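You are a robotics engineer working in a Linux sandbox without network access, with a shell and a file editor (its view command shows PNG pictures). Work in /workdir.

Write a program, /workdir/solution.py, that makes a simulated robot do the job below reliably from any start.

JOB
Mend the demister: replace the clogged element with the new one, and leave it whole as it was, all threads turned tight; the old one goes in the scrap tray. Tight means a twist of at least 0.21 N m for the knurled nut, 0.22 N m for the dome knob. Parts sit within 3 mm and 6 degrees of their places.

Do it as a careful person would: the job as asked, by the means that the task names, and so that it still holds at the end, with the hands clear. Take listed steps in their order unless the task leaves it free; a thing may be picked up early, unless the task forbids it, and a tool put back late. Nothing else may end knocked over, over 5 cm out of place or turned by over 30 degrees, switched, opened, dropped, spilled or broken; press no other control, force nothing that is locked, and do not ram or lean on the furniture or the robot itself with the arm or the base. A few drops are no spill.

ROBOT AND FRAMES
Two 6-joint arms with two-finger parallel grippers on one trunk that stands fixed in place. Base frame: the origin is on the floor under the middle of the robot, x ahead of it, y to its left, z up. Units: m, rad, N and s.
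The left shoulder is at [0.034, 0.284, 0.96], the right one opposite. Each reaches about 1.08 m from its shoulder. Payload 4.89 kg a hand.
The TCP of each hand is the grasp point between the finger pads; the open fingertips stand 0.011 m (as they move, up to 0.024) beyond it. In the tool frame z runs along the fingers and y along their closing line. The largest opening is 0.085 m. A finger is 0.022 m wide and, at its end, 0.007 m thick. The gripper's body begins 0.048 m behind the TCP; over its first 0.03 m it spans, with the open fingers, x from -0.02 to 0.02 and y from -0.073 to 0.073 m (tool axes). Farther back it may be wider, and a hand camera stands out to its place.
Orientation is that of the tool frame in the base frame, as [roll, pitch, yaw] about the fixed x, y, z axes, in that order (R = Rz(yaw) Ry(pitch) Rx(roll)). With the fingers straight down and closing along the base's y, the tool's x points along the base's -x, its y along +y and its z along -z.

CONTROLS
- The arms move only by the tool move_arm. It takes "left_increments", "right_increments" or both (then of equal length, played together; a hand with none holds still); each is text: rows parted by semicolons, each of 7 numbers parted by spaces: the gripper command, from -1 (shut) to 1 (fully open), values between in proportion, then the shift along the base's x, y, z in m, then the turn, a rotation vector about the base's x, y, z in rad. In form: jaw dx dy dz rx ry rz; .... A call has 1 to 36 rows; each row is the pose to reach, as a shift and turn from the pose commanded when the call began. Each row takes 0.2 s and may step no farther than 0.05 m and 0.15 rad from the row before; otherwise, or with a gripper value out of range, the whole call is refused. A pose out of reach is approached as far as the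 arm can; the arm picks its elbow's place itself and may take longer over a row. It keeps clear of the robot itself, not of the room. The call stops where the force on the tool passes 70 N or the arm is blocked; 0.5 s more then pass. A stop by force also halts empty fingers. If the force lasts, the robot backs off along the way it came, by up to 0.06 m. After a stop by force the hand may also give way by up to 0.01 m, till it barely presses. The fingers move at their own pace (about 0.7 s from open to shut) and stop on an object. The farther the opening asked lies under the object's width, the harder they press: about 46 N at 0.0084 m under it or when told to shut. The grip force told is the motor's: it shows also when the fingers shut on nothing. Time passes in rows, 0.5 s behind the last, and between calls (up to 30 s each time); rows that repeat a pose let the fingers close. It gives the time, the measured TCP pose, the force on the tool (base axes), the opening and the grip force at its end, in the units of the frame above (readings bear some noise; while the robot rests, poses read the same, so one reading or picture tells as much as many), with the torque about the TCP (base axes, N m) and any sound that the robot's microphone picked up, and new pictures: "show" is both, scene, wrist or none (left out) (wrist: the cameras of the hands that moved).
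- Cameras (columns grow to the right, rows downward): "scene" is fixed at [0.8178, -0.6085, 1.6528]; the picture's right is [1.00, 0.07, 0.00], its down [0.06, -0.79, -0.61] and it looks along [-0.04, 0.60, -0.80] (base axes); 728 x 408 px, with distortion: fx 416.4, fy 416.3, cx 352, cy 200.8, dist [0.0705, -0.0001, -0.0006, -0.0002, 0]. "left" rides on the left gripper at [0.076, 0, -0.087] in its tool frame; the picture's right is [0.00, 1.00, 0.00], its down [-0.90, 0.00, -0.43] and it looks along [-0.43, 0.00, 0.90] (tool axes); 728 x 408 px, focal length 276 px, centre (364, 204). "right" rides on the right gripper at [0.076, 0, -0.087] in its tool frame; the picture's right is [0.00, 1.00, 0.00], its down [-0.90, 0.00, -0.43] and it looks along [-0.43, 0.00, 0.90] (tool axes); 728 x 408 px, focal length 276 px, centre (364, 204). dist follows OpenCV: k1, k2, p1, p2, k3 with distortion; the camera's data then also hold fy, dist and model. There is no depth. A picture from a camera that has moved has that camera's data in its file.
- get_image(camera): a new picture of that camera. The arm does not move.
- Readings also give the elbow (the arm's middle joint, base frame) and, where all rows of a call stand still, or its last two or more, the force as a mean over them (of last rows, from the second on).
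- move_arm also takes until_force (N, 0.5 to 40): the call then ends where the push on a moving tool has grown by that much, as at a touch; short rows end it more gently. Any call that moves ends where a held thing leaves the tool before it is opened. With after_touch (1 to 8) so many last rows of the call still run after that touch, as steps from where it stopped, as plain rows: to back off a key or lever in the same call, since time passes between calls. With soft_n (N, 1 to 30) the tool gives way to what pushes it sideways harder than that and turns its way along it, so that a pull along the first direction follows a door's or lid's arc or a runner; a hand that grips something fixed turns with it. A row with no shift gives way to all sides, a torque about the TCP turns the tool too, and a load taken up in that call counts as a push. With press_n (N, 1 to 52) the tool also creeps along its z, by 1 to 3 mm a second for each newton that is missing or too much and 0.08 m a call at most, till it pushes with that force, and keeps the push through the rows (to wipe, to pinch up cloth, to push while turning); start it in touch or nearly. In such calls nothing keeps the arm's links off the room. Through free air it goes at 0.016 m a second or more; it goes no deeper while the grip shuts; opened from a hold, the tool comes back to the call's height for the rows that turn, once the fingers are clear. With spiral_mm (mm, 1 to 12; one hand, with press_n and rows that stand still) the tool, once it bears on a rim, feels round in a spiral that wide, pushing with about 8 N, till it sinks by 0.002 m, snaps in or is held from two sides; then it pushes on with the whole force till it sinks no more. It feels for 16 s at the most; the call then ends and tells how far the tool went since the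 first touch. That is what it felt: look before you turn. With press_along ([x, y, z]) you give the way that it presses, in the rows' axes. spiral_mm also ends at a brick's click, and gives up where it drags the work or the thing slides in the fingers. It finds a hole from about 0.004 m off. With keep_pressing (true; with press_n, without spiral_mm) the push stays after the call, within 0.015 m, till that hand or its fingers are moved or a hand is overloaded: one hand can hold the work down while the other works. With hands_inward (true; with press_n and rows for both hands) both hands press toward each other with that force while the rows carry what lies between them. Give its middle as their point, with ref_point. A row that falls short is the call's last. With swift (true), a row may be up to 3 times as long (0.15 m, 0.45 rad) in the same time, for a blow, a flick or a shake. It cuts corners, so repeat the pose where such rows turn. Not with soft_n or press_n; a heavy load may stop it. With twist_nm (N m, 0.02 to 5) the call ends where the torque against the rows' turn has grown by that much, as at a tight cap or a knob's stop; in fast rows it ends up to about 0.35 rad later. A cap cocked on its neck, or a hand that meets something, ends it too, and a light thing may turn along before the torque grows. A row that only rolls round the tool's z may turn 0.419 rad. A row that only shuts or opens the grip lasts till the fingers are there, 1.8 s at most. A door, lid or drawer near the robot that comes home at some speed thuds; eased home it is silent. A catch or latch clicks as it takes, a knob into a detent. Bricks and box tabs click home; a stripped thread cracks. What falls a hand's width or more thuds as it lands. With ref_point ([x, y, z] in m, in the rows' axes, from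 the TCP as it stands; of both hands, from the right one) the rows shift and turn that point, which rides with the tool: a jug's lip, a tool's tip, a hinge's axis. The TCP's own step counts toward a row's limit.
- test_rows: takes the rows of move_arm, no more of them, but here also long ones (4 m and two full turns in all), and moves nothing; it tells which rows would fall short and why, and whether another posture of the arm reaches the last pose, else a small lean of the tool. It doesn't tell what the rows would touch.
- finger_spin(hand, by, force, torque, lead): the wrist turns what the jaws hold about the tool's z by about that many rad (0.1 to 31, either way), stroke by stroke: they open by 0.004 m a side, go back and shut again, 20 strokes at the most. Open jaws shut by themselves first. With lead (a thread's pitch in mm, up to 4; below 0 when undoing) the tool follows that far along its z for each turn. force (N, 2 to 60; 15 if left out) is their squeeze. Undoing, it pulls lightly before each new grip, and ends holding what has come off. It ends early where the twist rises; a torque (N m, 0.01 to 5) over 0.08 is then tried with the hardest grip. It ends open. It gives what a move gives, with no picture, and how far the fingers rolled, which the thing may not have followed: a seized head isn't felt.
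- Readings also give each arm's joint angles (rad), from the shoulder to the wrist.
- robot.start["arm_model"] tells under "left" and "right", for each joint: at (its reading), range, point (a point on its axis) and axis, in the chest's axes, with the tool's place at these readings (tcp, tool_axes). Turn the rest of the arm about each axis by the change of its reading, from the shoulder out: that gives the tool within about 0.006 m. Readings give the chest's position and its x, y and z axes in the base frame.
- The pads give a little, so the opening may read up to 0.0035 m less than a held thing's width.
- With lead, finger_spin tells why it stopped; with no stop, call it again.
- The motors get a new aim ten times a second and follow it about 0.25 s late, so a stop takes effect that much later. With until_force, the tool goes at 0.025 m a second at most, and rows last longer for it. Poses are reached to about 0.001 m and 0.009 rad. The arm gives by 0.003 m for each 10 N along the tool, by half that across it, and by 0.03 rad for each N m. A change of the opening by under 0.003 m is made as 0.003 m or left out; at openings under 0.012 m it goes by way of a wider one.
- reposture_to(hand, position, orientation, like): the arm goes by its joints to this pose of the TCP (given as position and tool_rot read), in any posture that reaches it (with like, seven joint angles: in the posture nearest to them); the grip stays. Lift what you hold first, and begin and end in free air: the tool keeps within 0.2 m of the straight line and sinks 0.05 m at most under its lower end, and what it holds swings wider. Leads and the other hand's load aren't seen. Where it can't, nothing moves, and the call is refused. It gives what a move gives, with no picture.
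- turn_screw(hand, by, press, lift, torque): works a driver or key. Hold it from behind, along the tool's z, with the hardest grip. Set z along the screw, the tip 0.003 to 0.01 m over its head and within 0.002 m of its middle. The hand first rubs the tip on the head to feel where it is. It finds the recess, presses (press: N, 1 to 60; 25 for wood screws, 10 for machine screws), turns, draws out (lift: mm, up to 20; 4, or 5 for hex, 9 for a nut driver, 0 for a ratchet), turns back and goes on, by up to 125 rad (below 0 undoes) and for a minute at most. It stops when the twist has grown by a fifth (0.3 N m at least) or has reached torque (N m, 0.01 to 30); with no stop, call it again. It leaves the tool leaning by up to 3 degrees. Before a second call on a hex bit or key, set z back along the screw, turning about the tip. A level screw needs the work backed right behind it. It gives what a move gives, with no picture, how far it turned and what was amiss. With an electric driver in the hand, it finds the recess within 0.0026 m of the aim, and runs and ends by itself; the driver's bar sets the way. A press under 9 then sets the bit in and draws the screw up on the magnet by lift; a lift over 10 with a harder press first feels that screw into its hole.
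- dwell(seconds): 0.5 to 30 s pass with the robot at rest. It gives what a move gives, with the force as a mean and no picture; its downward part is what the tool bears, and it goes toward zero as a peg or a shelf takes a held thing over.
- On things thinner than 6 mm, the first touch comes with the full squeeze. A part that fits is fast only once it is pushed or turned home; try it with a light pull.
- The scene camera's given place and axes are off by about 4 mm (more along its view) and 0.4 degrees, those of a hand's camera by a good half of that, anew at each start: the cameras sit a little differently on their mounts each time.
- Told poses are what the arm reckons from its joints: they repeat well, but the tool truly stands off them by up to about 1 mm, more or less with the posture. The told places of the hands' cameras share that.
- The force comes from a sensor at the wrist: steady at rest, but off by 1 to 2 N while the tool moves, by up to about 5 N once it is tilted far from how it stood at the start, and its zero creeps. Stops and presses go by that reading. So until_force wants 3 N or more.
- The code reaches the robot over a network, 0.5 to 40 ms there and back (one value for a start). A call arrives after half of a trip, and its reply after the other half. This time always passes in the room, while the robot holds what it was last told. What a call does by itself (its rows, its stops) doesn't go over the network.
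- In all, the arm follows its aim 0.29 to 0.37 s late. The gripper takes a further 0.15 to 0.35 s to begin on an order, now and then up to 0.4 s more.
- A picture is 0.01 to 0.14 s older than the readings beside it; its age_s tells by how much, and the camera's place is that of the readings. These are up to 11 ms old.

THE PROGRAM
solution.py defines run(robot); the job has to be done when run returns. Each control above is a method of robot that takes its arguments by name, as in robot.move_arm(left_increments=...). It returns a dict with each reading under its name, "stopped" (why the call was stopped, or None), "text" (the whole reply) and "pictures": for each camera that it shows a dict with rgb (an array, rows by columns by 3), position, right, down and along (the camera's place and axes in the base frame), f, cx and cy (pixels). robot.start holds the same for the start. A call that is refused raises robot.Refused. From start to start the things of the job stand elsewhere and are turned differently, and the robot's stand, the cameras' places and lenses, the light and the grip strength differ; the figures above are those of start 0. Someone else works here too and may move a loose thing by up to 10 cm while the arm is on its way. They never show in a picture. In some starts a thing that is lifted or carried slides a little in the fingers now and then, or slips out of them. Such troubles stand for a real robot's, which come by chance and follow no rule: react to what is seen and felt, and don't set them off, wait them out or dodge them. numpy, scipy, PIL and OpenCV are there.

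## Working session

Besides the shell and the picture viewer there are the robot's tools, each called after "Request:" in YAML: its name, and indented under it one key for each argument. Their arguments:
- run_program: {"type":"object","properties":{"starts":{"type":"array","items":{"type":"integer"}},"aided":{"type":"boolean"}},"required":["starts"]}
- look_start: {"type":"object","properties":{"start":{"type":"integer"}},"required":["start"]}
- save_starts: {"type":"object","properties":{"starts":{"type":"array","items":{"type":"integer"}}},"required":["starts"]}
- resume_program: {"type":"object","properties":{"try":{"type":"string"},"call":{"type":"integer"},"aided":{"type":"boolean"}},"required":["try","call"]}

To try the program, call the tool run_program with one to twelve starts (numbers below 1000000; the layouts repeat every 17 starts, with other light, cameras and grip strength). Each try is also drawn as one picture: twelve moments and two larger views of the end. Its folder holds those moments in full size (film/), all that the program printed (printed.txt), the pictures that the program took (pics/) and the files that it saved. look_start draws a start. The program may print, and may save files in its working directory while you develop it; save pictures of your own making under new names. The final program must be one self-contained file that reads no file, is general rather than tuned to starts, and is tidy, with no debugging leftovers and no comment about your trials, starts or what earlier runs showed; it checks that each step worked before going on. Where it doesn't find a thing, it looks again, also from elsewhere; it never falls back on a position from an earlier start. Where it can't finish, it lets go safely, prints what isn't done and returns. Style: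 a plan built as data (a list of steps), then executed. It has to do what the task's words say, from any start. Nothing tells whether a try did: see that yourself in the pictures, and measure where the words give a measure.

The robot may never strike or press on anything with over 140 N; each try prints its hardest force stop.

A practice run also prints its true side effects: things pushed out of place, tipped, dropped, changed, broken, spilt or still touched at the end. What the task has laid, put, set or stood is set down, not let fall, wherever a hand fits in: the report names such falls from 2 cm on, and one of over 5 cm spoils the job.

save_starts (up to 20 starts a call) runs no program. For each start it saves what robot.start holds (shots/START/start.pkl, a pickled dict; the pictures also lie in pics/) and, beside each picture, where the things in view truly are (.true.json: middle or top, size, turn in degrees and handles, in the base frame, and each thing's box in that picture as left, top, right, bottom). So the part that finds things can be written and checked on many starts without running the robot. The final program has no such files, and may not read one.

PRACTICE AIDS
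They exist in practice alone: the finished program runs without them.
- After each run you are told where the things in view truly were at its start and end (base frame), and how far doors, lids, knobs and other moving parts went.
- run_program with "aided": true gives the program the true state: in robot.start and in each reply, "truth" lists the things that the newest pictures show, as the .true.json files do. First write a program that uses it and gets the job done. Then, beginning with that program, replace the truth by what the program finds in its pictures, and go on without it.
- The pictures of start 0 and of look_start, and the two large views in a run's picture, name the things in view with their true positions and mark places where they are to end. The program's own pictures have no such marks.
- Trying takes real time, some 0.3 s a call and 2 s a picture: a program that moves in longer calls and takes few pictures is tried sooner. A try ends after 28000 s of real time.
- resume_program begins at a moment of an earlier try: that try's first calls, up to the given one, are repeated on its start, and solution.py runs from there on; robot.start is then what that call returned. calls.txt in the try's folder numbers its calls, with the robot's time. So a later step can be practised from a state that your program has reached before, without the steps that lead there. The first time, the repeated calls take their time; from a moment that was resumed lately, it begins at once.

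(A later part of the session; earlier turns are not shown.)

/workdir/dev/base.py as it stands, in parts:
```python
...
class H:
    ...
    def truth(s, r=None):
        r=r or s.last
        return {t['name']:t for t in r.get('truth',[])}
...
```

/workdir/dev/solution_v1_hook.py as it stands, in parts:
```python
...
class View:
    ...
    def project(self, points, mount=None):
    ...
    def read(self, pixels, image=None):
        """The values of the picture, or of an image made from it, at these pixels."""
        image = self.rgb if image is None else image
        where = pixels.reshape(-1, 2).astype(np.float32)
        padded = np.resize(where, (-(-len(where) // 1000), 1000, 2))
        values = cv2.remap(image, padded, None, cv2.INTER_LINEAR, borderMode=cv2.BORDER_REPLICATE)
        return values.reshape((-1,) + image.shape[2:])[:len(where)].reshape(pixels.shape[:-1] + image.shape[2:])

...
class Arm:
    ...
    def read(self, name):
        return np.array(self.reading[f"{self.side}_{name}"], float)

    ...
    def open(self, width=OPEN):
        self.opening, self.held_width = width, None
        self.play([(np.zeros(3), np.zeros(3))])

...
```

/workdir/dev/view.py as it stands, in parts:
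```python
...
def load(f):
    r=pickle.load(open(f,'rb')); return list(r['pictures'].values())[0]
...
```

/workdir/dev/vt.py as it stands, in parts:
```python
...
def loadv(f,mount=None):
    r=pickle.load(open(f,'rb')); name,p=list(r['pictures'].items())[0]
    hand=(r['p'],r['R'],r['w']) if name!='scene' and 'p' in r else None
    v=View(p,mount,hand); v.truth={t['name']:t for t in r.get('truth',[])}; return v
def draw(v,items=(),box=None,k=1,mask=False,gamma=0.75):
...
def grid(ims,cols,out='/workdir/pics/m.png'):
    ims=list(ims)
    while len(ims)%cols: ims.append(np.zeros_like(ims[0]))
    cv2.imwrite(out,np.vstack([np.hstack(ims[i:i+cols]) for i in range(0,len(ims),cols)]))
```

```bash
cd /workdir && for s in 36 38 45; do echo == $s; awk '/==== STEP 11/,/==== STEP 12/' runs/012_start$s/log.txt | grep -E "PIC|stopped in row .*torque" | cut -c1-170 | head -12;  done; python - <<'EOF'
import pickle,glob
for s in (34,36,38,45):
    fs=sorted(glob.glob('/workdir/runs/012_start%d/v*.pkl'%s))
    r=pickle.load(open(fs[12],'rb')); print(s,r.keys() if s==34 else '', [ (pickle.load(open(f,'rb')).get('right_finger_force')) for f in fs[8:14]])
EOF
grep -h "finger_force" runs/012_start45/calls.txt | head -3; head -3 runs/012_start45/calls.txt
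```

```text
== 36
#197 PIC right look<reach_for<take<transfer | 
#199 PIC right look<reach_for<take<transfer | 
#202 PIC right look<check_hold<take<transfer | knurled nut [0.628, -0.11, 0.909] tilt 0 yaw 107.0
#207 PIC right look<check_hold<lower_on_stud<mount_part | knurled nut [0.763, -0.086, 0.899] tilt 0 yaw 79.0
#241 t473 rt927 roll<run_down<mount_part<transfer {'twist_nm': 0.1} p[0.764, -0.0849, 0.853] q6 0.19 F[-0.7, 1.4, 0.5] Tz -0.08 w 0.0280 stopped in row 20 (right hand): t
#288 t530 rt1064 roll<run_down<mount_part<transfer {'twist_nm': 0.1} p[0.763, -0.0849, 0.8538] q6 -2.89 F[-0.6, 0.1, 0.3] Tz -0.06 w 0.0283 stopped in row 1 (right hand):
#311 PIC right look<release<mount_part<transfer | knurled nut [0.764, -0.085, 0.833] tilt 0 yaw 50.0
== 38
#204 PIC right look<reach_for<take<transfer | 
#206 PIC right look<reach_for<take<transfer | 
#209 PIC right look<check_hold<take<transfer | knurled nut [0.613, -0.137, 0.908] tilt 0 yaw 10.0
#212 PIC right look<check_hold<lower_on_stud<mount_part | knurled nut [0.764, -0.156, 0.899] tilt 0 yaw 7.0
#246 t497 rt939 roll<run_down<mount_part<transfer {'twist_nm': 0.1} p[0.7642, -0.1564, 0.8535] q6 0.02 F[1.2, 1.4, 0.5] Tz -0.06 w 0.0288 stopped in row 19 (right hand): 
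#290 t548 rt1062 roll<run_down<mount_part<transfer {'twist_nm': 0.1} p[0.7637, -0.1566, 0.8521] q6 -2.88 F[0.3, 1.7, 0.5] Tz -0.19 w 0.0281 stopped in row 2 (right hand):
#349 t616 rt1219 roll<run_down<mount_part<transfer {'twist_nm': 0.1} p[0.7636, -0.1562, 0.8506] q6 -2.86 F[0.9, 2.6, 0.2] Tz -0.40 w 0.0281 stopped in row 2 (right hand):
#360 PIC right look<release<mount_part<transfer | knurled nut [0.764, -0.156, 0.833] tilt 0 yaw -23.0
== 45
#208 PIC right look<reach_for<take<transfer | 
#210 PIC right look<reach_for<take<transfer | 
#213 PIC right look<check_hold<take<transfer | knurled nut [0.739, -0.361, 0.909] tilt 1 yaw 30.0
#217 PIC right look<check_hold<lower_on_stud<mount_part | knurled nut [0.761, -0.225, 0.898] tilt 2 yaw -113.0
#251 t523 rt994 roll<run_down<mount_part<transfer {'twist_nm': 0.1} p[0.764, -0.2267, 0.8499] q6 0.13 F[0.3, -1.5, -0.4] Tz -0.10 w 0.0288 stopped in row 20 (right hand):
#298 t579 rt1123 roll<run_down<mount_part<transfer {'twist_nm': 0.1} p[0.7619, -0.2258, 0.8495] q6 -2.89 F[-0.5, -0.5, -0.2] Tz -0.09 w 0.0285 stopped in row 2 (right han
#351 t641 rt1260 roll<run_down<mount_part<transfer {'twist_nm': 0.1} p[0.7626, -0.2261, 0.8485] q6 -2.88 F[-0.1, -0.9, -0.4] Tz -0.25 w 0.0279 stopped in row 2 (right han
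#392 t692 rt1363 roll<run_down<mount_part<transfer {'twist_nm': 0.1} p[0.7622, -0.2261, 0.8495] q6 -2.88 F[-1.3, -0.9, 0.0] Tz -0.39 w 0.0279 stopped in row 2 (right hand
#439 t750 rt1489 roll<run_down<mount_part<transfer {'twist_nm': 0.1} p[0.7625, -0.2264, 0.8496] q6 -2.86 F[-0.5, -0.8, 0.0] Tz -0.46 w 0.0279 stopped in row 2 (right hand
#486 t808 rt1621 roll<run_down<mount_part<transfer {'twist_nm': 0.1} p[0.7624, -0.2262, 0.8495] q6 -2.81 F[-0.9, 0.1, -0.3] Tz -0.40 w 0.0279 stopped in row 3 (right hand
#530 t862 rt1742 roll<run_down<mount_part<transfer {'twist_nm': 0.1} p[0.7618, -0.2259, 0.8494] q6 -2.85 F[-2.5, -0.5, 0.0] Tz -0.56 w 0.0285 stopped in row 2 (right hand
#580 t923 rt1874 roll<run_down<mount_part<transfer {'twist_nm': 0.1} p[0.763, -0.2262, 0.8489] q6 -2.85 F[-0.7, -0.4, 0.4] Tz -0.46 w 0.0285 stopped in row 2 (right hand)
34 dict_keys(['stopped', 'text', 'taken', 'truth', 'pictures', 'p', 'R', 'w', 'where', 'mount']) [None, None, None, None, None, None]
36  [None, None, None, None, None, None]
38  [None, None, None, None, None, None]
45  [None, None, None, None, None, None]
1 2.6 s move_arm
2 2.6 s get_image
3 6.1 s move_arm
```

```bash
cd /workdir && nproc && free -g | head -2 && awk '/==== STEP 11/,/==== STEP 12/' runs/012_start45/log.txt | cut -c1-220 | head -32; cat > dev/t9.py <<'EOF'
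exec(open('/workdir/dev/vt.py').read())
ims=[]
for f in ('runs/012_start45/v213.pkl','runs/012_start45/v217.pkl','runs/012_start36/v202.pkl','runs/012_start36/v207.pkl','runs/012_start38/v209.pkl','runs/012_start38/v212.pkl'):
    r=pickle.load(open(f,'rb')); v=loadv(f,r['mount'])
    t=v.truth['knurled nut']; c=np.array(t['centre']); print(t, r['p'], (c-r['p'])@r['R'])
    foot=c-0.0075*UP
    ft=fit(NUT,[v],foot,UP,shifts=(0.003*r['R'][:,0],0.0005*r['R'][:,1],0.003*r['R'][:,2]),turns=(0.05*r['R'][:,1],))
    print(ft.foot-foot,ft.axis,ft.support)
    px=v.project(c); l,tp=int(px[0])-50,int(px[1])-50
    ims+= [draw(v,[],(l,tp,l+100,tp+100),4), draw(v,[(NUT,ft.foot,ft.axis)],(l,tp,l+100,tp+100),4)]
grid(ims,4)
EOF
python dev/t9.py
```

```text
2
               total        used        free      shared  buff/cache   available
Mem:               3           0           3           0           0           3
==== STEP 11 screw the knurled nut tight call 206
#207 t421 rt800 move<travel<reach_for<take  p[0.7379, -0.3616, 0.817] q6 0.70 F[-0.4, 0.4, 0.3] Tz 0.01 w 0.0453 
#208 PIC right look<reach_for<take<transfer | 
       best_place [ 0.7368 -0.3602  0.7392] 0.86
       fit foot [ 0.7371 -0.36    0.7392] axis [0. 0. 1.] support 0.93
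#209 t424 rt804 feel<reach_for<take<transfer {'until_force': 5.0} p[0.7374, -0.3599, 0.7662] q6 0.70 F[-0.3, 0.5, 0.0] Tz 0.00 w 0.0453 
#210 PIC right look<reach_for<take<transfer | 
       best_place [ 0.7371 -0.36    0.7392] 0.89
       fit foot [ 0.7371 -0.3597  0.7392] axis [0. 0. 1.] support 0.95
#211 t426 rt809 open<shut<grasp<take  p[0.7374, -0.36, 0.7662] q6 0.70 F[0.2, 0.5, 0.1] Tz 0.01 w 0.0279 
#212 t428 rt814 move<take<transfer  p[0.7368, -0.3604, 0.9275] q6 0.70 F[-0.6, 0.3, -1.6] Tz -0.01 w 0.0279 
#213 PIC right look<check_hold<take<transfer | knurled nut [0.739, -0.361, 0.909] tilt 1 yaw 30.0
       fit foot [ 0.7378 -0.3604  0.8997] axis [ 0.0027 -0.0028  1.    ] support 0.94
#214 t434 rt826 move<travel<lower_on_stud<mount_part  p[0.7543, -0.268, 0.9276] q6 -1.74 F[-0.5, 0.0, -1.1] Tz 0.00 w 0.0279 
#215 t437 rt834 move<travel<lower_on_stud<mount_part  p[0.7629, -0.2246, 0.9269] q6 -2.88 F[0.2, -0.4, -1.0] Tz 0.01 w 0.0279 
#216 t438 rt836 move<lower_on_stud<mount_part<transfer  p[0.7631, -0.2244, 0.9167] q6 -2.88 F[-0.4, -0.3, -0.9] Tz 0.03 w 0.0279 
#217 PIC right look<check_hold<lower_on_stud<mount_part | knurled nut [0.761, -0.225, 0.898] tilt 2 yaw -113.0
       fit foot [ 0.7585 -0.2234  0.8878] axis [ 0.0777 -0.0164  0.9968] support 0.84
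#218 t439 rt840 move<lower_on_stud<mount_part<transfer  p[0.7645, -0.2258, 0.9185] q6 -2.88 F[-0.2, -0.3, -1.3] Tz 0.00 w 0.0279 
#219 t442 rt846 feel<lower_on_stud<mount_part<transfer {'until_force': 4.0} p[0.7649, -0.2262, 0.8597] q6 -2.88 F[-1.1, 0.0, 0.6] Tz 0.01 w 0.0279 stopped in row 11 (right hand): the force on the tool changed by as much 
#220 t447 rt859 roll<start_thread<mount_part<transfer {'press_n': 5, 'twist_nm': 0.15} p[0.7644, -0.2256, 0.8585] q6 2.90 F[0.2, 1.5, 3.2] Tz 0.05 w 0.0279 
#221 t448 rt861 start_thread<mount_part<transfer  p[0.7645, -0.2256, 0.8585] q6 2.90 F[0.1, 0.4, -6.0] Tz -0.01 w 0.0279 
#222 t450 rt864 open<regrip<run_down<mount_part  p[0.7645, -0.2256, 0.8586] q6 2.90 F[-0.3, 0.4, -0.3] Tz 0.01 w 0.0393 
#223 t451 rt865 move<regrip<run_down<mount_part  p[0.7627, -0.2254, 0.8542] q6 2.93 F[-0.1, 0.2, 0.1] Tz 0.02 w 0.0393 
#224 t455 rt870 roll<regrip<run_down<mount_part  p[0.7625, -0.2251, 0.8538] q6 -2.90 F[0.0, 0.0, -0.6] Tz 0.01 w 0.0393 
#225 t457 rt872 open<shut<grasp<regrip  p[0.762, -0.2262, 0.8539] q6 -2.90 F[-0.6, -2.1, 0.2] Tz 0.00 w 0.0279 
#226 t460 rt881 roll<run_down<mount_part<transfer {'twist_nm': 0.1} p[0.7622, -0.2265, 0.8529] q6 2.90 F[-2.0, -6.0, 0.4] Tz 0.03 w 0.0279 
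#227 t462 rt884 open<regrip<run_down<mount_part  p[0.7622, -0.2265, 0.8529] q6 2.91 F[-0.3, 0.3, -0.3] Tz 0.00 w 0.0387 
#228 t464 rt885 move<regrip<run_down<mount_part  p[0.762, -0.2247, 0.8559] q6 2.94 F[-0.2, 0.1, -0.1] Tz 0.00 w 0.0393 
#229 t467 rt889 roll<regrip<run_down<mount_part  p[0.762, -0.2249, 0.8557] q6 -2.90 F[-0.1, 0.0, -0.1] Tz 0.00 w 0.0393 
#230 t469 rt892 open<shut<grasp<regrip  p[0.7621, -0.226, 0.8559] q6 -2.90 F[-0.7, -2.8, 0.6] Tz 0.01 w 0.0285 
#231 t473 rt901 roll<run_down<mount_part<transfer {'twist_nm': 0.1} p[0.7619, -0.2263, 0.8547] q6 2.91 F[-1.3, -5.8, 0.1] Tz 0.02 w 0.0285 
{'name': 'knurled nut', 'centre': [0.739, -0.361, 0.909], 'size': [0.029, 0.029, 0.015], 'yaw': 30.0, 'tilt': 1, 'foot_top_z': [0.901, 0.917]} [ 0.7368 -0.3604  0.9275] [-0.0013  0.0009  0.0186]
[-0.0022  0.0015  0.0009] [-0.0134  0.0141  0.9998] 0.6213592233009708
{'name': 'knurled nut', 'centre': [0.761, -0.225, 0.898], 'size': [0.029, 0.029, 0.015], 'yaw': -113.0, 'tilt': 2, 'foot_top_z': [0.89, 0.906]} [ 0.7631 -0.2244  0.9167] [-0.0006  0.0007  0.0188]
[-0.0012  0.0015 -0.0017] [ 0.0098 -0.0018  1.    ] 0.8796296296296297
{'name': 'knurled nut', 'centre': [0.628, -0.11, 0.909], 'size': [0.029, 0.029, 0.015], 'yaw': 107.0, 'tilt': 0, 'foot_top_z': [0.901, 0.916]} [ 0.6282 -0.1098  0.9294] [-0.0003 -0.      0.0204]
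[-0.0005  0.001  -0.0011] [-0.0176 -0.0102  0.9998] 0.956140350877193
{'name': 'knurled nut', 'centre': [0.763, -0.086, 0.899], 'size': [0.029, 0.029, 0.015], 'yaw': 79.0, 'tilt': 0, 'foot_top_z': [0.892, 0.907]} [ 0.7631 -0.0859  0.9199] [-0.0001 -0.      0.0209]
[-0.0004  0.0008 -0.0001] [-0.0235 -0.0007  0.9997] 0.963963963963964
{'name': 'knurled nut', 'centre': [0.613, -0.137, 0.908], 'size': [0.029, 0.029, 0.015], 'yaw': 10.0, 'tilt': 0, 'foot_top_z': [0.901, 0.916]} [ 0.6137 -0.1371  0.9281] [-0.0014  0.      0.0201]
[ 0.0006 -0.0008 -0.001 ] [-0.0318 -0.0003  0.9995] 0.9259259259259259
{'name': 'knurled nut', 'centre': [0.764, -0.156, 0.899], 'size': [0.029, 0.029, 0.015], 'yaw': 7.0, 'tilt': 0, 'foot_top_z': [0.891, 0.907]} [ 0.7642 -0.1565  0.9191] [-0.001  -0.0003  0.0201]
[ 0.0004 -0.0011 -0.0012] [-0.0381  0.0022  0.9993] 0.9181818181818182
```

View /workdir/pics/m.png

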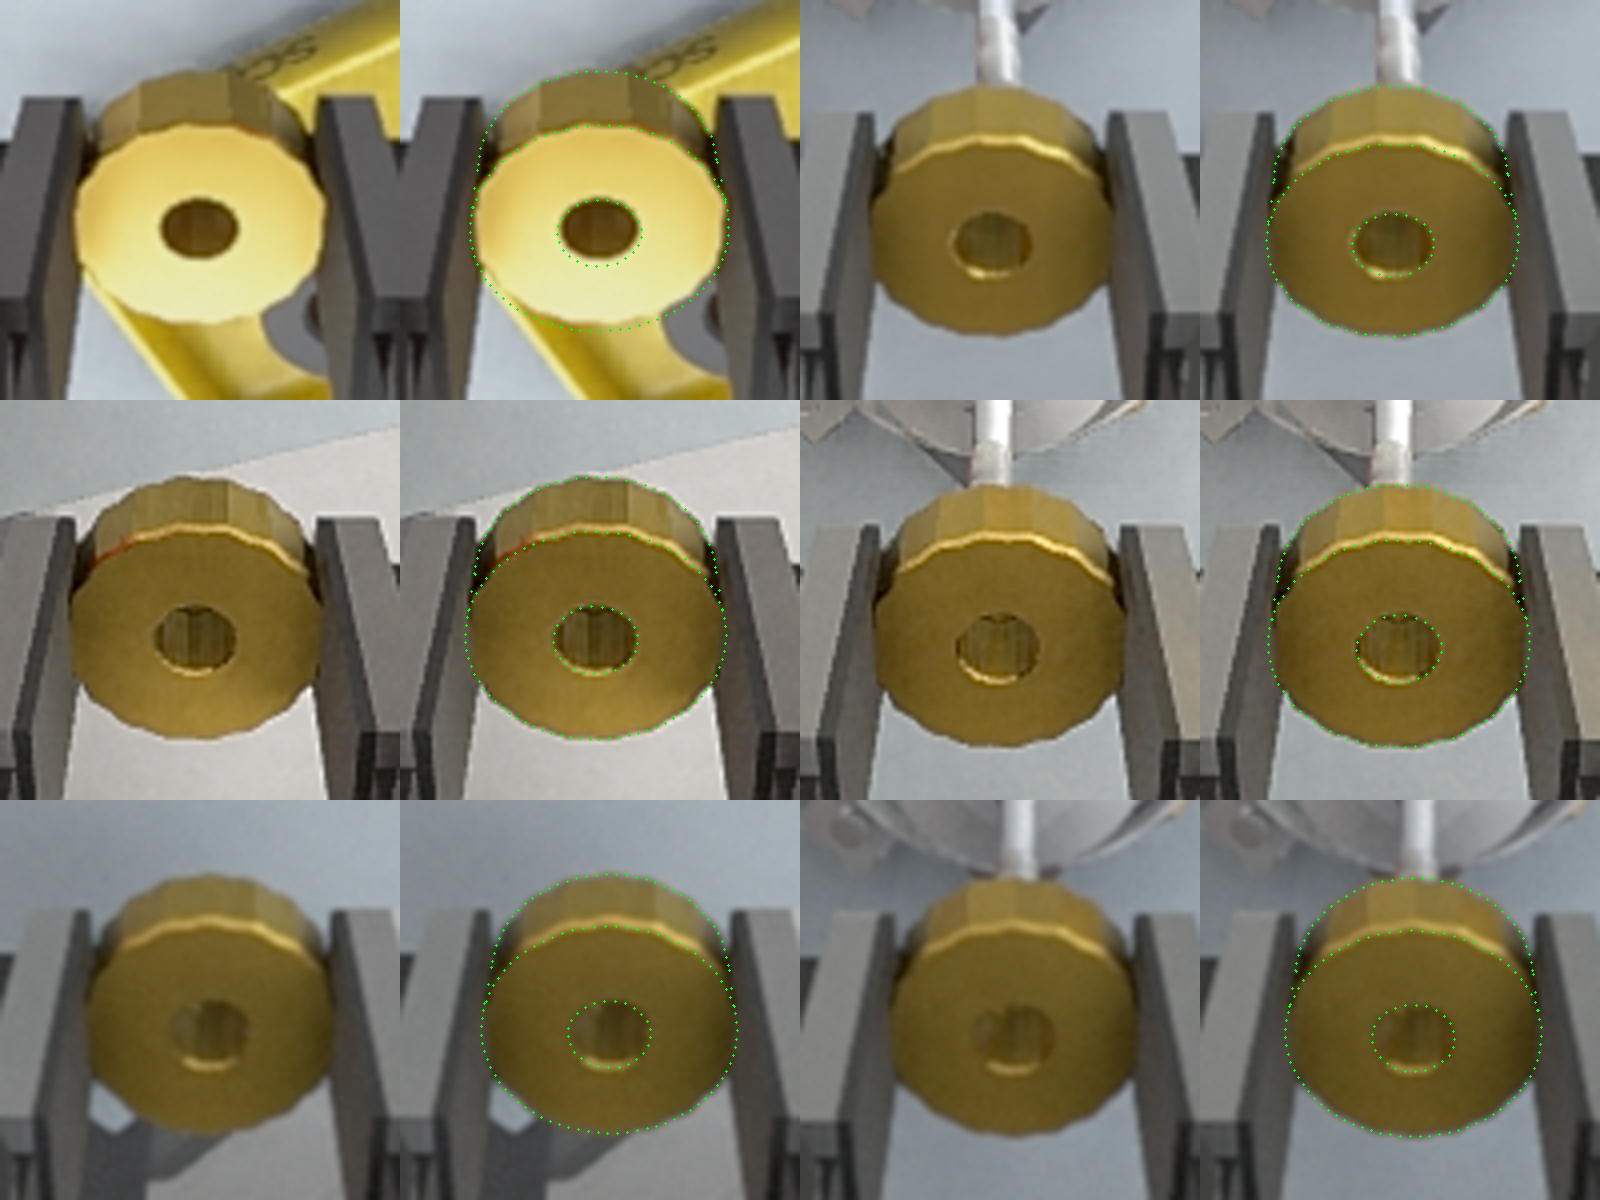

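```bash
cd /workdir && for s in 36 38 45; do echo == $s; grep -E "STEP (9|1[0-3])|lower_on_stud" -A0 runs/012_start$s/log.txt | grep -E "STEP|feel|spiral|PIC" | sed -E 's/stopped in row.*//; s/<mount_part.*\{/ {/; s/rt[0-9]+ //' | cut -c1-210; done; sed -n '/==== STEP 2/,/==== STEP 3/p' runs/012_start45/log.txt | cut -c1-200
```

```text
== 36
==== STEP 9 fit the new element call 160
#171 PIC right look<check_hold<carry<lower_on_stud | element [0.763, -0.085, 0.921] tilt 0 yaw 121.0
#173 PIC right look<check_hold<lower_on_stud<mount_part | element [0.763, -0.085, 0.912] tilt 2 yaw 121.0
#175 t339 feel<lower_on_stud {'until_force': 4.0} p[0.764, -0.0846, 0.8066] q6 2.88 F[0.0, 0.2, -0.7] Tz -0.08 w 0.0522 
==== STEP 10 fit the clamp plate call 178
#187 PIC right look<check_hold<carry<lower_on_stud | clamp plate [0.763, -0.085, 0.906] tilt 0 yaw -37.0
#189 PIC right look<check_hold<lower_on_stud<mount_part | clamp plate [0.763, -0.086, 0.899] tilt 1 yaw -37.0
#191 t359 feel<lower_on_stud {'until_force': 4.0} p[0.7641, -0.0859, 0.866] q6 2.88 F[-0.4, 0.6, -0.1] Tz -0.03 w 0.0220 
#192 t366 spiral<lower_on_stud {'press_n': 8, 'spiral_mm': 4, 'press_along': [0, 0, -1]} p[0.7625, -0.0856, 0.842] q6 2.88 F[0.8, 1.0, 0.4] Tz -0.01 w 0.0220 the right tool went since the first touch: [-0.0015,
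==== STEP 11 screw the knurled nut tight call 195
#207 PIC right look<check_hold<lower_on_stud<mount_part | knurled nut [0.763, -0.086, 0.899] tilt 0 yaw 79.0
#209 t396 feel<lower_on_stud {'until_force': 4.0} p[0.7645, -0.0851, 0.8615] q6 -2.90 F[-1.3, 0.7, 1.3] Tz -0.01 w 0.0280 
==== STEP 12 fit the dome call 311
#320 PIC right look<check_hold<carry<lower_on_stud | filter dome [0.764, -0.085, 0.95] tilt 0 yaw -45.0
#322 PIC right look<check_hold<lower_on_stud<mount_part | filter dome [0.764, -0.085, 0.941] tilt 0 yaw -45.0
#324 t576 feel<lower_on_stud {'until_force': 4.0} p[0.7632, -0.0847, 0.875] q6 -2.35 F[-1.1, 0.5, -1.5] Tz 0.00 w 0.0388 
==== STEP 13 screw the dome knob tight call 327
#337 PIC right look<check_hold<lower_on_stud<mount_part | dome knob [0.764, -0.085, 0.901] tilt 1 yaw 126.0
#339 t595 feel<lower_on_stud {'until_force': 4.0} p[0.7632, -0.0851, 0.9024] q6 -2.91 F[-1.2, 0.7, 1.4] Tz -0.01 w 0.0360 
== 38
==== STEP 9 fit the new element call 168
#177 PIC right look<check_hold<carry<lower_on_stud | element [0.764, -0.155, 0.921] tilt 0 yaw 14.0
#179 PIC right look<check_hold<lower_on_stud<mount_part | element [0.764, -0.155, 0.913] tilt 0 yaw 14.0
#181 t353 feel<lower_on_stud {'until_force': 4.0} p[0.7641, -0.1556, 0.8126] q6 -2.83 F[1.9, 1.2, -2.3] Tz -0.11 w 0.0511 
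#182 t370 spiral<lower_on_stud {'press_n': 8, 'spiral_mm': 4, 'press_along': [0, 0, -1]} p[0.7631, -0.1568, 0.8055] q6 -2.84 F[8.7, 4.6, 4.5] Tz -0.09 w 0.0511 the right tool went since the first touch: [-0.001
==== STEP 10 fit the clamp plate call 185
#195 PIC right look<check_hold<carry<lower_on_stud | clamp plate [0.764, -0.157, 0.906] tilt 4 yaw 37.0
#197 PIC right look<check_hold<lower_on_stud<mount_part | clamp plate [0.764, -0.156, 0.898] tilt 4 yaw 37.0
#199 t399 feel<lower_on_stud {'until_force': 4.0} p[0.7651, -0.1564, 0.8416] q6 -2.84 F[0.5, 0.7, 1.3] Tz 0.02 w 0.0239 
==== STEP 11 screw the knurled nut tight call 202
#212 PIC right look<check_hold<lower_on_stud<mount_part | knurled nut [0.764, -0.156, 0.899] tilt 0 yaw 7.0
#214 t419 feel<lower_on_stud {'until_force': 4.0} p[0.7638, -0.1566, 0.861] q6 -2.90 F[0.2, 1.0, 0.9] Tz 0.02 w 0.0284 
==== STEP 12 fit the dome call 360
#369 PIC right look<check_hold<carry<lower_on_stud | filter dome [0.764, -0.156, 0.95] tilt 0 yaw -45.0
#371 PIC right look<check_hold<lower_on_stud<mount_part | filter dome [0.763, -0.156, 0.942] tilt 0 yaw -45.0
#373 t647 feel<lower_on_stud {'until_force': 4.0} p[0.764, -0.1566, 0.8743] q6 -2.72 F[0.2, 0.8, -2.2] Tz 0.03 w 0.0400 
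==== STEP 13 screw the dome knob tight call 376
#386 PIC right look<check_hold<lower_on_stud<mount_part | dome knob [0.764, -0.156, 0.901] tilt 1 yaw 131.0
#388 t666 feel<lower_on_stud {'until_force': 4.0} p[0.7634, -0.1565, 0.9006] q6 -2.92 F[0.6, 1.4, 0.2] Tz 0.05 w 0.0347 
== 45
==== STEP 9 fit the new element call 172
#181 PIC right look<check_hold<carry<lower_on_stud | element [0.763, -0.227, 0.922] tilt 2 yaw 40.0
#183 PIC right look<check_hold<lower_on_stud<mount_part | element [0.763, -0.227, 0.914] tilt 3 yaw 40.0
#185 t370 feel<lower_on_stud {'until_force': 4.0} p[0.7644, -0.2258, 0.8115] q6 2.82 F[1.1, 2.0, -0.7] Tz -0.16 w 0.0507 
#186 t388 spiral<lower_on_stud {'press_n': 8, 'spiral_mm': 4, 'press_along': [0, 0, -1]} p[0.7651, -0.2259, 0.8046] q6 2.85 F[-7.3, 3.5, 8.5] Tz -0.16 w 0.0504 the right tool went since the first touch: [0.0013
==== STEP 10 fit the clamp plate call 189
#199 PIC right look<check_hold<carry<lower_on_stud | clamp plate [0.765, -0.224, 0.907] tilt 2 yaw 97.0
#201 PIC right look<check_hold<lower_on_stud<mount_part | clamp plate [0.763, -0.225, 0.9] tilt 0 yaw 97.0
#203 t415 feel<lower_on_stud {'until_force': 4.0} p[0.7631, -0.2263, 0.841] q6 0.37 F[0.4, 0.9, 0.6] Tz 0.01 w 0.0225 
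==== STEP 11 screw the knurled nut tight call 206
#217 PIC right look<check_hold<lower_on_stud<mount_part | knurled nut [0.761, -0.225, 0.898] tilt 2 yaw -113.0
#219 t442 feel<lower_on_stud {'until_force': 4.0} p[0.7649, -0.2262, 0.8597] q6 -2.88 F[-1.1, 0.0, 0.6] Tz 0.01 w 0.0279 
==== STEP 12 fit the dome call 1110
#1119 PIC right look<check_hold<carry<lower_on_stud | filter dome [0.764, -0.227, 0.95] tilt 0 yaw -45.0
#1121 PIC right look<check_hold<lower_on_stud<mount_part | filter dome [0.764, -0.227, 0.942] tilt 0 yaw -45.0
#1123 t1594 feel<lower_on_stud {'until_force': 4.0} p[0.7626, -0.2262, 0.8734] q6 -2.55 F[-0.1, 0.2, -1.5] Tz 0.01 w 0.0387 
==== STEP 13 screw the dome knob tight call 1126
#1136 PIC right look<check_hold<lower_on_stud<mount_part | dome knob [0.764, -0.227, 0.901] tilt 1 yaw 67.0
#1138 t1613 feel<lower_on_stud {'until_force': 4.0} p[0.763, -0.2262, 0.9032] q6 -2.92 F[-1.5, -0.5, -0.8] Tz -0.01 w 0.0348 
==== STEP 2 measure the demister call 4
#5 t8 rt11 move<measure_demister  p[0.7242, -0.2351, 0.9277] q6 0.00 F[-0.6, 1.2, 1.0] Tz -0.18 w 0.0852 
#6 PIC right look<measure_demister | 
#7 t10 rt14 move<measure_demister  p[0.7625, -0.2247, 0.9271] q6 -0.00 F[-0.2, 0.2, 0.0] Tz 0.00 w 0.0852 
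#8 PIC right look<measure_demister | 
#9 t15 rt19 move<measure_demister  p[0.7626, -0.2249, 0.9271] q6 -2.10 F[-0.1, 0.0, 0.0] Tz 0.00 w 0.0852 
#10 PIC right look<measure_demister | 
#11 t20 rt24 move<measure_demister  p[0.7627, -0.225, 0.9272] q6 0.62 F[-0.9, -0.5, -0.1] Tz 0.00 w 0.0852 
#12 t23 rt28 move<measure_demister  p[0.7628, -0.2251, 0.9272] q6 2.10 F[-0.3, -0.2, -0.1] Tz 0.00 w 0.0852 
#13 PIC right look<measure_demister | 
#14 t26 rt31 move<measure_demister  p[0.7241, -0.2358, 0.9276] q6 2.57 F[-1.2, 0.5, -0.2] Tz -0.16 w 0.0852 
#15 PIC right look<measure_demister | 
       fit foot [ 0.7624 -0.2252  0.7672] axis [0. 0. 1.] support 0.85
==== STEP 3 find the new element and the tray call 15
```

```bash
cd /workdir && sed -n '/==== STEP 7/,/==== STEP 8/p' runs/012_start45/log.txt | cut -c1-190 | grep -v "best_place" | head -50; sed -n '/==== STEP 8/,/==== STEP 9/p' runs/012_start38/log.txt | cut -c1-200
```

```text
==== STEP 7 lift the clamp plate off call 137
#138 t291 rt538 move<travel<reach_for<take  p[0.7627, -0.2252, 0.8903] q6 -1.88 F[-0.1, 0.3, 0.4] Tz -0.01 w 0.0396 
#139 PIC right look<reach_for<take<transfer | 
       fit foot [ 0.7622 -0.2254  0.8112] axis [0. 0. 1.] support 0.80
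#140 t294 rt543 feel<reach_for<take<transfer {'until_force': 5.0} p[0.7619, -0.2256, 0.8408] q6 -1.88 F[-0.7, 0.3, 0.1] Tz 0.02 w 0.0396 
#141 PIC right look<reach_for<take<transfer | 
       fit foot [ 0.7628 -0.2259  0.8112] axis [0. 0. 1.] support 0.78
#142 t295 rt546 move<reach_for<take<transfer  p[0.7627, -0.2255, 0.8408] q6 -1.88 F[-0.7, 0.3, -0.3] Tz 0.01 w 0.0396 
#143 t297 rt548 open<shut<grasp<take  p[0.7627, -0.2255, 0.8408] q6 -1.88 F[-0.5, 0.3, -0.3] Tz 0.01 w 0.0228 
#144 t301 rt558 feel<take<transfer {'until_force': 15.0} p[0.7627, -0.2257, 0.9288] q6 -1.88 F[-0.6, 0.1, -0.8] Tz -0.01 w 0.0228 
#145 PIC right look<check_hold<take<transfer | clamp plate [0.764, -0.227, 0.907] tilt 0 yaw -39.0
       fit foot [ 0.7628 -0.2261  0.8995] axis [-0.0005  0.0013  1.    ] support 0.74
       fit foot [ 0.7597 -0.2187  0.8863] axis [ 0.2066 -0.4987  0.8418] support 0.48
       fit foot [ 0.758  -0.2155  0.8814] axis [ 0.1518 -0.3665  0.918 ] support 0.50
       fit foot [ 0.7595 -0.2192  0.8862] axis [ 0.1169 -0.2821  0.9522] support 0.51
       fit foot [ 0.7594 -0.218   0.8806] axis [ 0.0672 -0.1621  0.9845] support 0.50
       fit foot [ 0.7599 -0.2192  0.885 ] axis [-0.0043  0.0104  0.9999] support 0.46
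       fit foot [ 0.7615 -0.2235  0.8858] axis [-0.0762  0.1839  0.98  ] support 0.60
       fit foot [ 0.7617 -0.2245  0.8858] axis [-0.1236  0.2982  0.9465] support 0.56
       fit foot [ 0.763  -0.2267  0.8891] axis [-0.1382  0.3334  0.9326] support 0.64
       fit foot [ 0.7628 -0.2261  0.879 ] axis [-0.201   0.485   0.8511] support 0.40
#146 t304 rt565 move<travel<carry<park  p[0.6072, -0.215, 0.9288] q6 -1.84 F[0.3, 0.2, -1.0] Tz 0.00 w 0.0228 
#147 PIC right look<check_hold<carry<park | clamp plate [0.608, -0.216, 0.907] tilt 0 yaw -39.0
       fit foot [ 0.6073 -0.2157  0.9   ] axis [-0.0018  0.0043  1.    ] support 0.70
       fit foot [ 0.6061 -0.2134  0.9028] axis [ 0.1934 -0.467   0.8629] support 0.62
       fit foot [ 0.6022 -0.2046  0.8806] axis [ 0.1511 -0.3647  0.9188] support 0.57
       fit foot [ 0.6025 -0.2052  0.8816] axis [ 0.1365 -0.3296  0.9342] support 0.54
       fit foot [ 0.6058 -0.2128  0.8959] axis [ 0.0087 -0.0211  0.9997] support 0.87
       fit foot [ 0.6058 -0.2123  0.892 ] axis [-0.0289  0.0698  0.9971] support 0.58
       fit foot [ 0.6047 -0.2098  0.8814] axis [-0.0712  0.1718  0.9825] support 0.59
       fit foot [ 0.6072 -0.2144  0.8888] axis [-0.1089  0.2628  0.9587] support 0.60
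       fit foot [ 0.6073 -0.2152  0.8877] axis [-0.1341  0.3235  0.9367] support 0.56
       fit foot [ 0.6072 -0.2149  0.8808] axis [-0.1892  0.4565  0.8694] support 0.39
#148 t306 rt571 move<set_down<park<transfer  p[0.6086, -0.2168, 0.7974] q6 -1.83 F[-0.2, -0.1, -0.2] Tz 0.01 w 0.0228 
#149 PIC right look<check_hold<set_down<park | clamp plate [0.61, -0.218, 0.775] tilt 1 yaw -39.0
       fit foot [ 0.608  -0.2155  0.7652] axis [-0.0054  0.0078  1.    ] support 0.80
#150 t309 rt576 feel<set_down<park<transfer {'until_force': 4.0} p[0.609, -0.2166, 0.7687] q6 -1.84 F[-0.1, 0.5, 1.1] Tz 0.01 w 0.0225 stopped in row 7 (right hand): the force on the tool ch
#151 t310 rt578 open<release<set_down<park  p[0.609, -0.2166, 0.7687] q6 -1.84 F[-0.1, 0.2, 0.0] Tz 0.00 w 0.0405 
#152 t311 rt580 move<release<set_down<park  p[0.609, -0.2169, 0.8184] q6 -1.84 F[-0.1, 0.4, -0.9] Tz -0.01 w 0.0405 
#153 PIC right look<release<set_down<park | clamp plate [0.61, -0.218, 0.747] tilt 0 yaw -44.0
       fit foot [ 0.6088 -0.2168  0.7392] axis [0. 0. 1.] support 0.83
==== STEP 8 put the clogged element in the scrap tray call 153
==== STEP 8 put the clogged element in the scrap tray call 143
#144 t286 rt532 move<travel<reach_for<take  p[0.7509, -0.1858, 0.9285] q6 2.08 F[-0.2, 1.4, -0.6] Tz 0.01 w 0.0684 
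#145 t288 rt535 move<travel<reach_for<take  p[0.7638, -0.157, 0.8549] q6 2.92 F[1.1, 1.4, -1.1] Tz -0.06 w 0.0684 
#146 PIC right look<reach_for<take<transfer | 
       best_place [ 0.7634 -0.1572  0.768 ] 0.93
       fit foot [ 0.7633 -0.1572  0.768 ] axis [0. 0. 1.] support 0.97
#147 t291 rt540 feel<reach_for<take<transfer {'until_force': 5.0} p[0.7638, -0.157, 0.8053] q6 2.92 F[1.0, 1.1, -0.6] Tz -0.02 w 0.0684 
#148 PIC right look<reach_for<take<transfer | 
       best_place [ 0.7633 -0.1572  0.768 ] 0.77
       fit foot [ 0.7632 -0.1573  0.768 ] axis [0. 0. 1.] support 0.85
#149 t293 rt546 open<shut<grasp<take  p[0.7637, -0.157, 0.8055] q6 2.92 F[0.9, 1.3, -0.4] Tz -0.04 w 0.0517 
#150 t299 rt556 feel<take<transfer {'until_force': 15.0} p[0.7637, -0.1564, 0.931] q6 2.92 F[1.6, 1.2, -2.6] Tz -0.03 w 0.0517 
#151 t300 rt558 feel<take<transfer {'until_force': 15.0} p[0.7639, -0.1565, 0.9366] q6 2.92 F[1.3, 1.5, -2.5] Tz -0.04 w 0.0517 
#152 PIC right look<check_hold<take<transfer | clogged element [0.764, -0.156, 0.922] tilt 0 yaw -42.0
       fit foot [ 0.7648 -0.1567  0.899 ] axis [-0.026  -0.0107  0.9996] support 0.97
#153 t305 rt569 move<travel<carry<scrap  p[0.6882, -0.1844, 0.9673] q6 0.86 F[-0.1, 0.4, -0.5] Tz 0.01 w 0.0517 
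#154 t310 rt578 move<travel<carry<scrap  p[0.6883, -0.1849, 0.967] q6 -1.84 F[0.3, 0.8, -0.6] Tz 0.01 w 0.0517 
#155 t314 rt586 move<travel<carry<scrap  p[0.856, -0.2965, 0.9375] q6 -2.89 F[1.8, 0.6, -1.9] Tz -0.09 w 0.0517 
#156 PIC right look<check_hold<carry<scrap | clogged element [0.856, -0.296, 0.922] tilt 2 yaw -80.0; ampoule box [1.152, -0.531, 0.749] tilt 0 yaw 41.0
       fit foot [ 0.8594 -0.2985  0.9002] axis [-0.0768  0.0199  0.9968] support 0.89
#157 PIC scene look<scrap<transfer | 
       find_tray [ 0.8554 -0.3012  0.74  ] 0.52 0.47
#158 PIC right look<other_views<seek_tray<scrap | 
       find_tray [ 0.8634 -0.3132  0.74  ] 0.52 0.48
#159 t319 rt599 move<travel<other_views<seek_tray  p[0.786, -0.3073, 1.0797] q6 -0.35 F[0.3, 0.3, -0.3] Tz 0.03 w 0.0517 
#160 t321 rt602 move<travel<other_views<seek_tray  p[0.7766, -0.309, 1.1005] q6 -0.00 F[0.3, 0.4, -0.3] Tz 0.02 w 0.0517 
#161 PIC right look<other_views<seek_tray<scrap | clogged element [0.784, -0.309, 1.088] tilt 34 yaw 110.0
       find_tray [ 0.8554 -0.2972  0.74  ] 0.52 0.93
#162 t326 rt614 move<set_down<scrap<transfer  p[0.8483, -0.2968, 0.8313] q6 -2.62 F[2.0, 0.2, -1.1] Tz -0.06 w 0.0517 
#163 t328 rt616 move<set_down<scrap<transfer  p[0.855, -0.2958, 0.8071] q6 -2.88 F[1.5, 0.7, -1.4] Tz -0.06 w 0.0517 
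#164 PIC right look<check_hold<set_down<scrap | clogged element [0.854, -0.295, 0.792] tilt 6 yaw -80.0
       fit foot [ 0.8537 -0.2964  0.7692] axis [ 0.0381 -0.0104  0.9992] support 0.98
#165 t330 rt621 feel<set_down<scrap<transfer {'until_force': 4.0} p[0.8555, -0.2954, 0.7832] q6 -2.88 F[2.4, 0.8, -1.2] Tz -0.11 w 0.0517 stopped in row 7 (right hand): the force on the tool changed b
#166 t331 rt623 open<release<set_down<scrap  p[0.8555, -0.2954, 0.7832] q6 -2.88 F[1.9, 1.0, -1.9] Tz -0.10 w 0.0684 
#167 t332 rt626 move<release<set_down<scrap  p[0.8553, -0.2951, 0.8336] q6 -2.88 F[1.8, 0.5, -1.7] Tz -0.08 w 0.0684 
#168 PIC right look<release<set_down<scrap | clogged element [0.854, -0.294, 0.766] tilt 0 yaw -80.0
       best_place [ 0.8534 -0.2962  0.744 ] 0.95
       fit foot [ 0.8535 -0.2958  0.744 ] axis [0. 0. 1.] support 1.00
==== STEP 9 fit the new element call 168
```

```bash
cd /workdir && cat > dev/t10.py <<'EOF'
exec(open('/workdir/dev/vt.py').read())
name,shape,half={'p':('clamp plate',PLATE,85),'e':('element',ELEMENT,130),'k':('dome knob',KNOB,65),'d':('filter dome',DOME,170)}[sys.argv[1]]
ims=[]
for run in sys.argv[2:]:
  for f in sorted(glob.glob('runs/%s/v*.pkl'%run)):
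    r=pickle.load(open(f,'rb'))
    if 'check_hold' not in r['where']: continue
    v=loadv(f,r['mount'])
    t=v.truth.get(name)
    if not t or np.linalg.norm(np.array(t['centre'])-r['p'])>0.065 or abs(r['w']-{'p':.023,'e':.051,'k':.0355,'d':.039}[sys.argv[1]])>0.003: continue
    c=np.array(t['centre']); foot=c-shape.height/2*UP
    ft=fit(shape,[v],foot,UP,shifts=(0.003*r['R'][:,0],0.002*r['R'][:,1],0.003*r['R'][:,2]),turns=(0.05*r['R'][:,1],))
    print(f,t['tilt'],(ft.foot-foot)@r['R']*1000,ft.axis@r['R'],'%.2f'%ft.support)
    px=v.project(c); l,tp=int(px[0])-half,int(np.clip(px[1]-half,0,408-2*half))
    k=400/(2*half)
    if len(ims)<12 and 'lower_on' in r['where']: ims+= [cv2.resize(draw(v,it,(l,tp,l+2*half,tp+2*half),3),(400,400),interpolation=cv2.INTER_AREA) for it in ([],[(shape,ft.foot,ft.axis)])]
grid(ims,4)
EOF
python dev/t10.py p 012_start36 012_start38 012_start45
```

```text
runs/012_start36/v135.pkl 0 [ 0.5861 -0.5252 -0.2632] [-0.0012  0.0036 -1.    ] 0.79
runs/012_start36/v137.pkl 0 [ 0.3668 -0.9462 -0.367 ] [-0.0009 -0.0004 -1.    ] 0.77
runs/012_start36/v139.pkl 0 [ 0.0798 -0.4835 -0.4729] [ 0.0017 -0.0004 -1.    ] 0.68
runs/012_start36/v185.pkl 0 [-0.193  -0.9551  0.9002] [ 0.016  -0.0016 -0.9999] 0.69
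runs/012_start36/v187.pkl 0 [-1.455  -0.9882  1.5777] [ 0.0196  0.0006 -0.9998] 0.80
runs/012_start36/v189.pkl 1 [-1.308  -1.2257  2.1009] [ 0.0216  0.0016 -0.9998] 0.83
runs/012_start38/v135.pkl 0 [-0.507  -0.2608  3.33  ] [ 0.0189 -0.0006 -0.9998] 0.79
runs/012_start38/v137.pkl 2 [-1.2643 -1.2733  3.4336] [ 0.0411 -0.0036 -0.9991] 0.78
runs/012_start38/v139.pkl 2 [-1.572  -1.7021  4.5822] [ 0.0409 -0.0036 -0.9992] 0.75
runs/012_start38/v193.pkl 0 [-0.5475 -1.6366  2.8604] [ 0.0639 -0.0036 -0.998 ] 0.79
runs/012_start38/v195.pkl 4 [ 1.6963  1.3659 -1.4439] [ 0.0271 -0.0056 -0.9996] 0.65
runs/012_start38/v197.pkl 4 [ 1.4172  1.6321 -1.6465] [ 0.0248 -0.0056 -0.9997] 0.64
runs/012_start45/v145.pkl 0 [-2.1985  0.8396  1.8889] [ 0.0318  0.0004 -0.9995] 0.76
runs/012_start45/v147.pkl 0 [-0.5583  0.5475 -0.0802] [-0.0001  0.0004 -1.    ] 0.69
runs/012_start45/v149.pkl 1 [-1.2148  0.9242  0.5369] [ 0.0207 -0.0016 -0.9998] 0.72
runs/012_start45/v196.pkl 0 [-0.0975 -1.8716  0.2526] [-0.0332  0.0176 -0.9993] 0.66
runs/012_start45/v199.pkl 2 [1.6817 0.294  0.2613] [-0.0574  0.0185 -0.9982] 0.49
runs/012_start45/v201.pkl 0 [1.6633 0.5844 0.2819] [-0.0572  0.0136 -0.9983] 0.51
```

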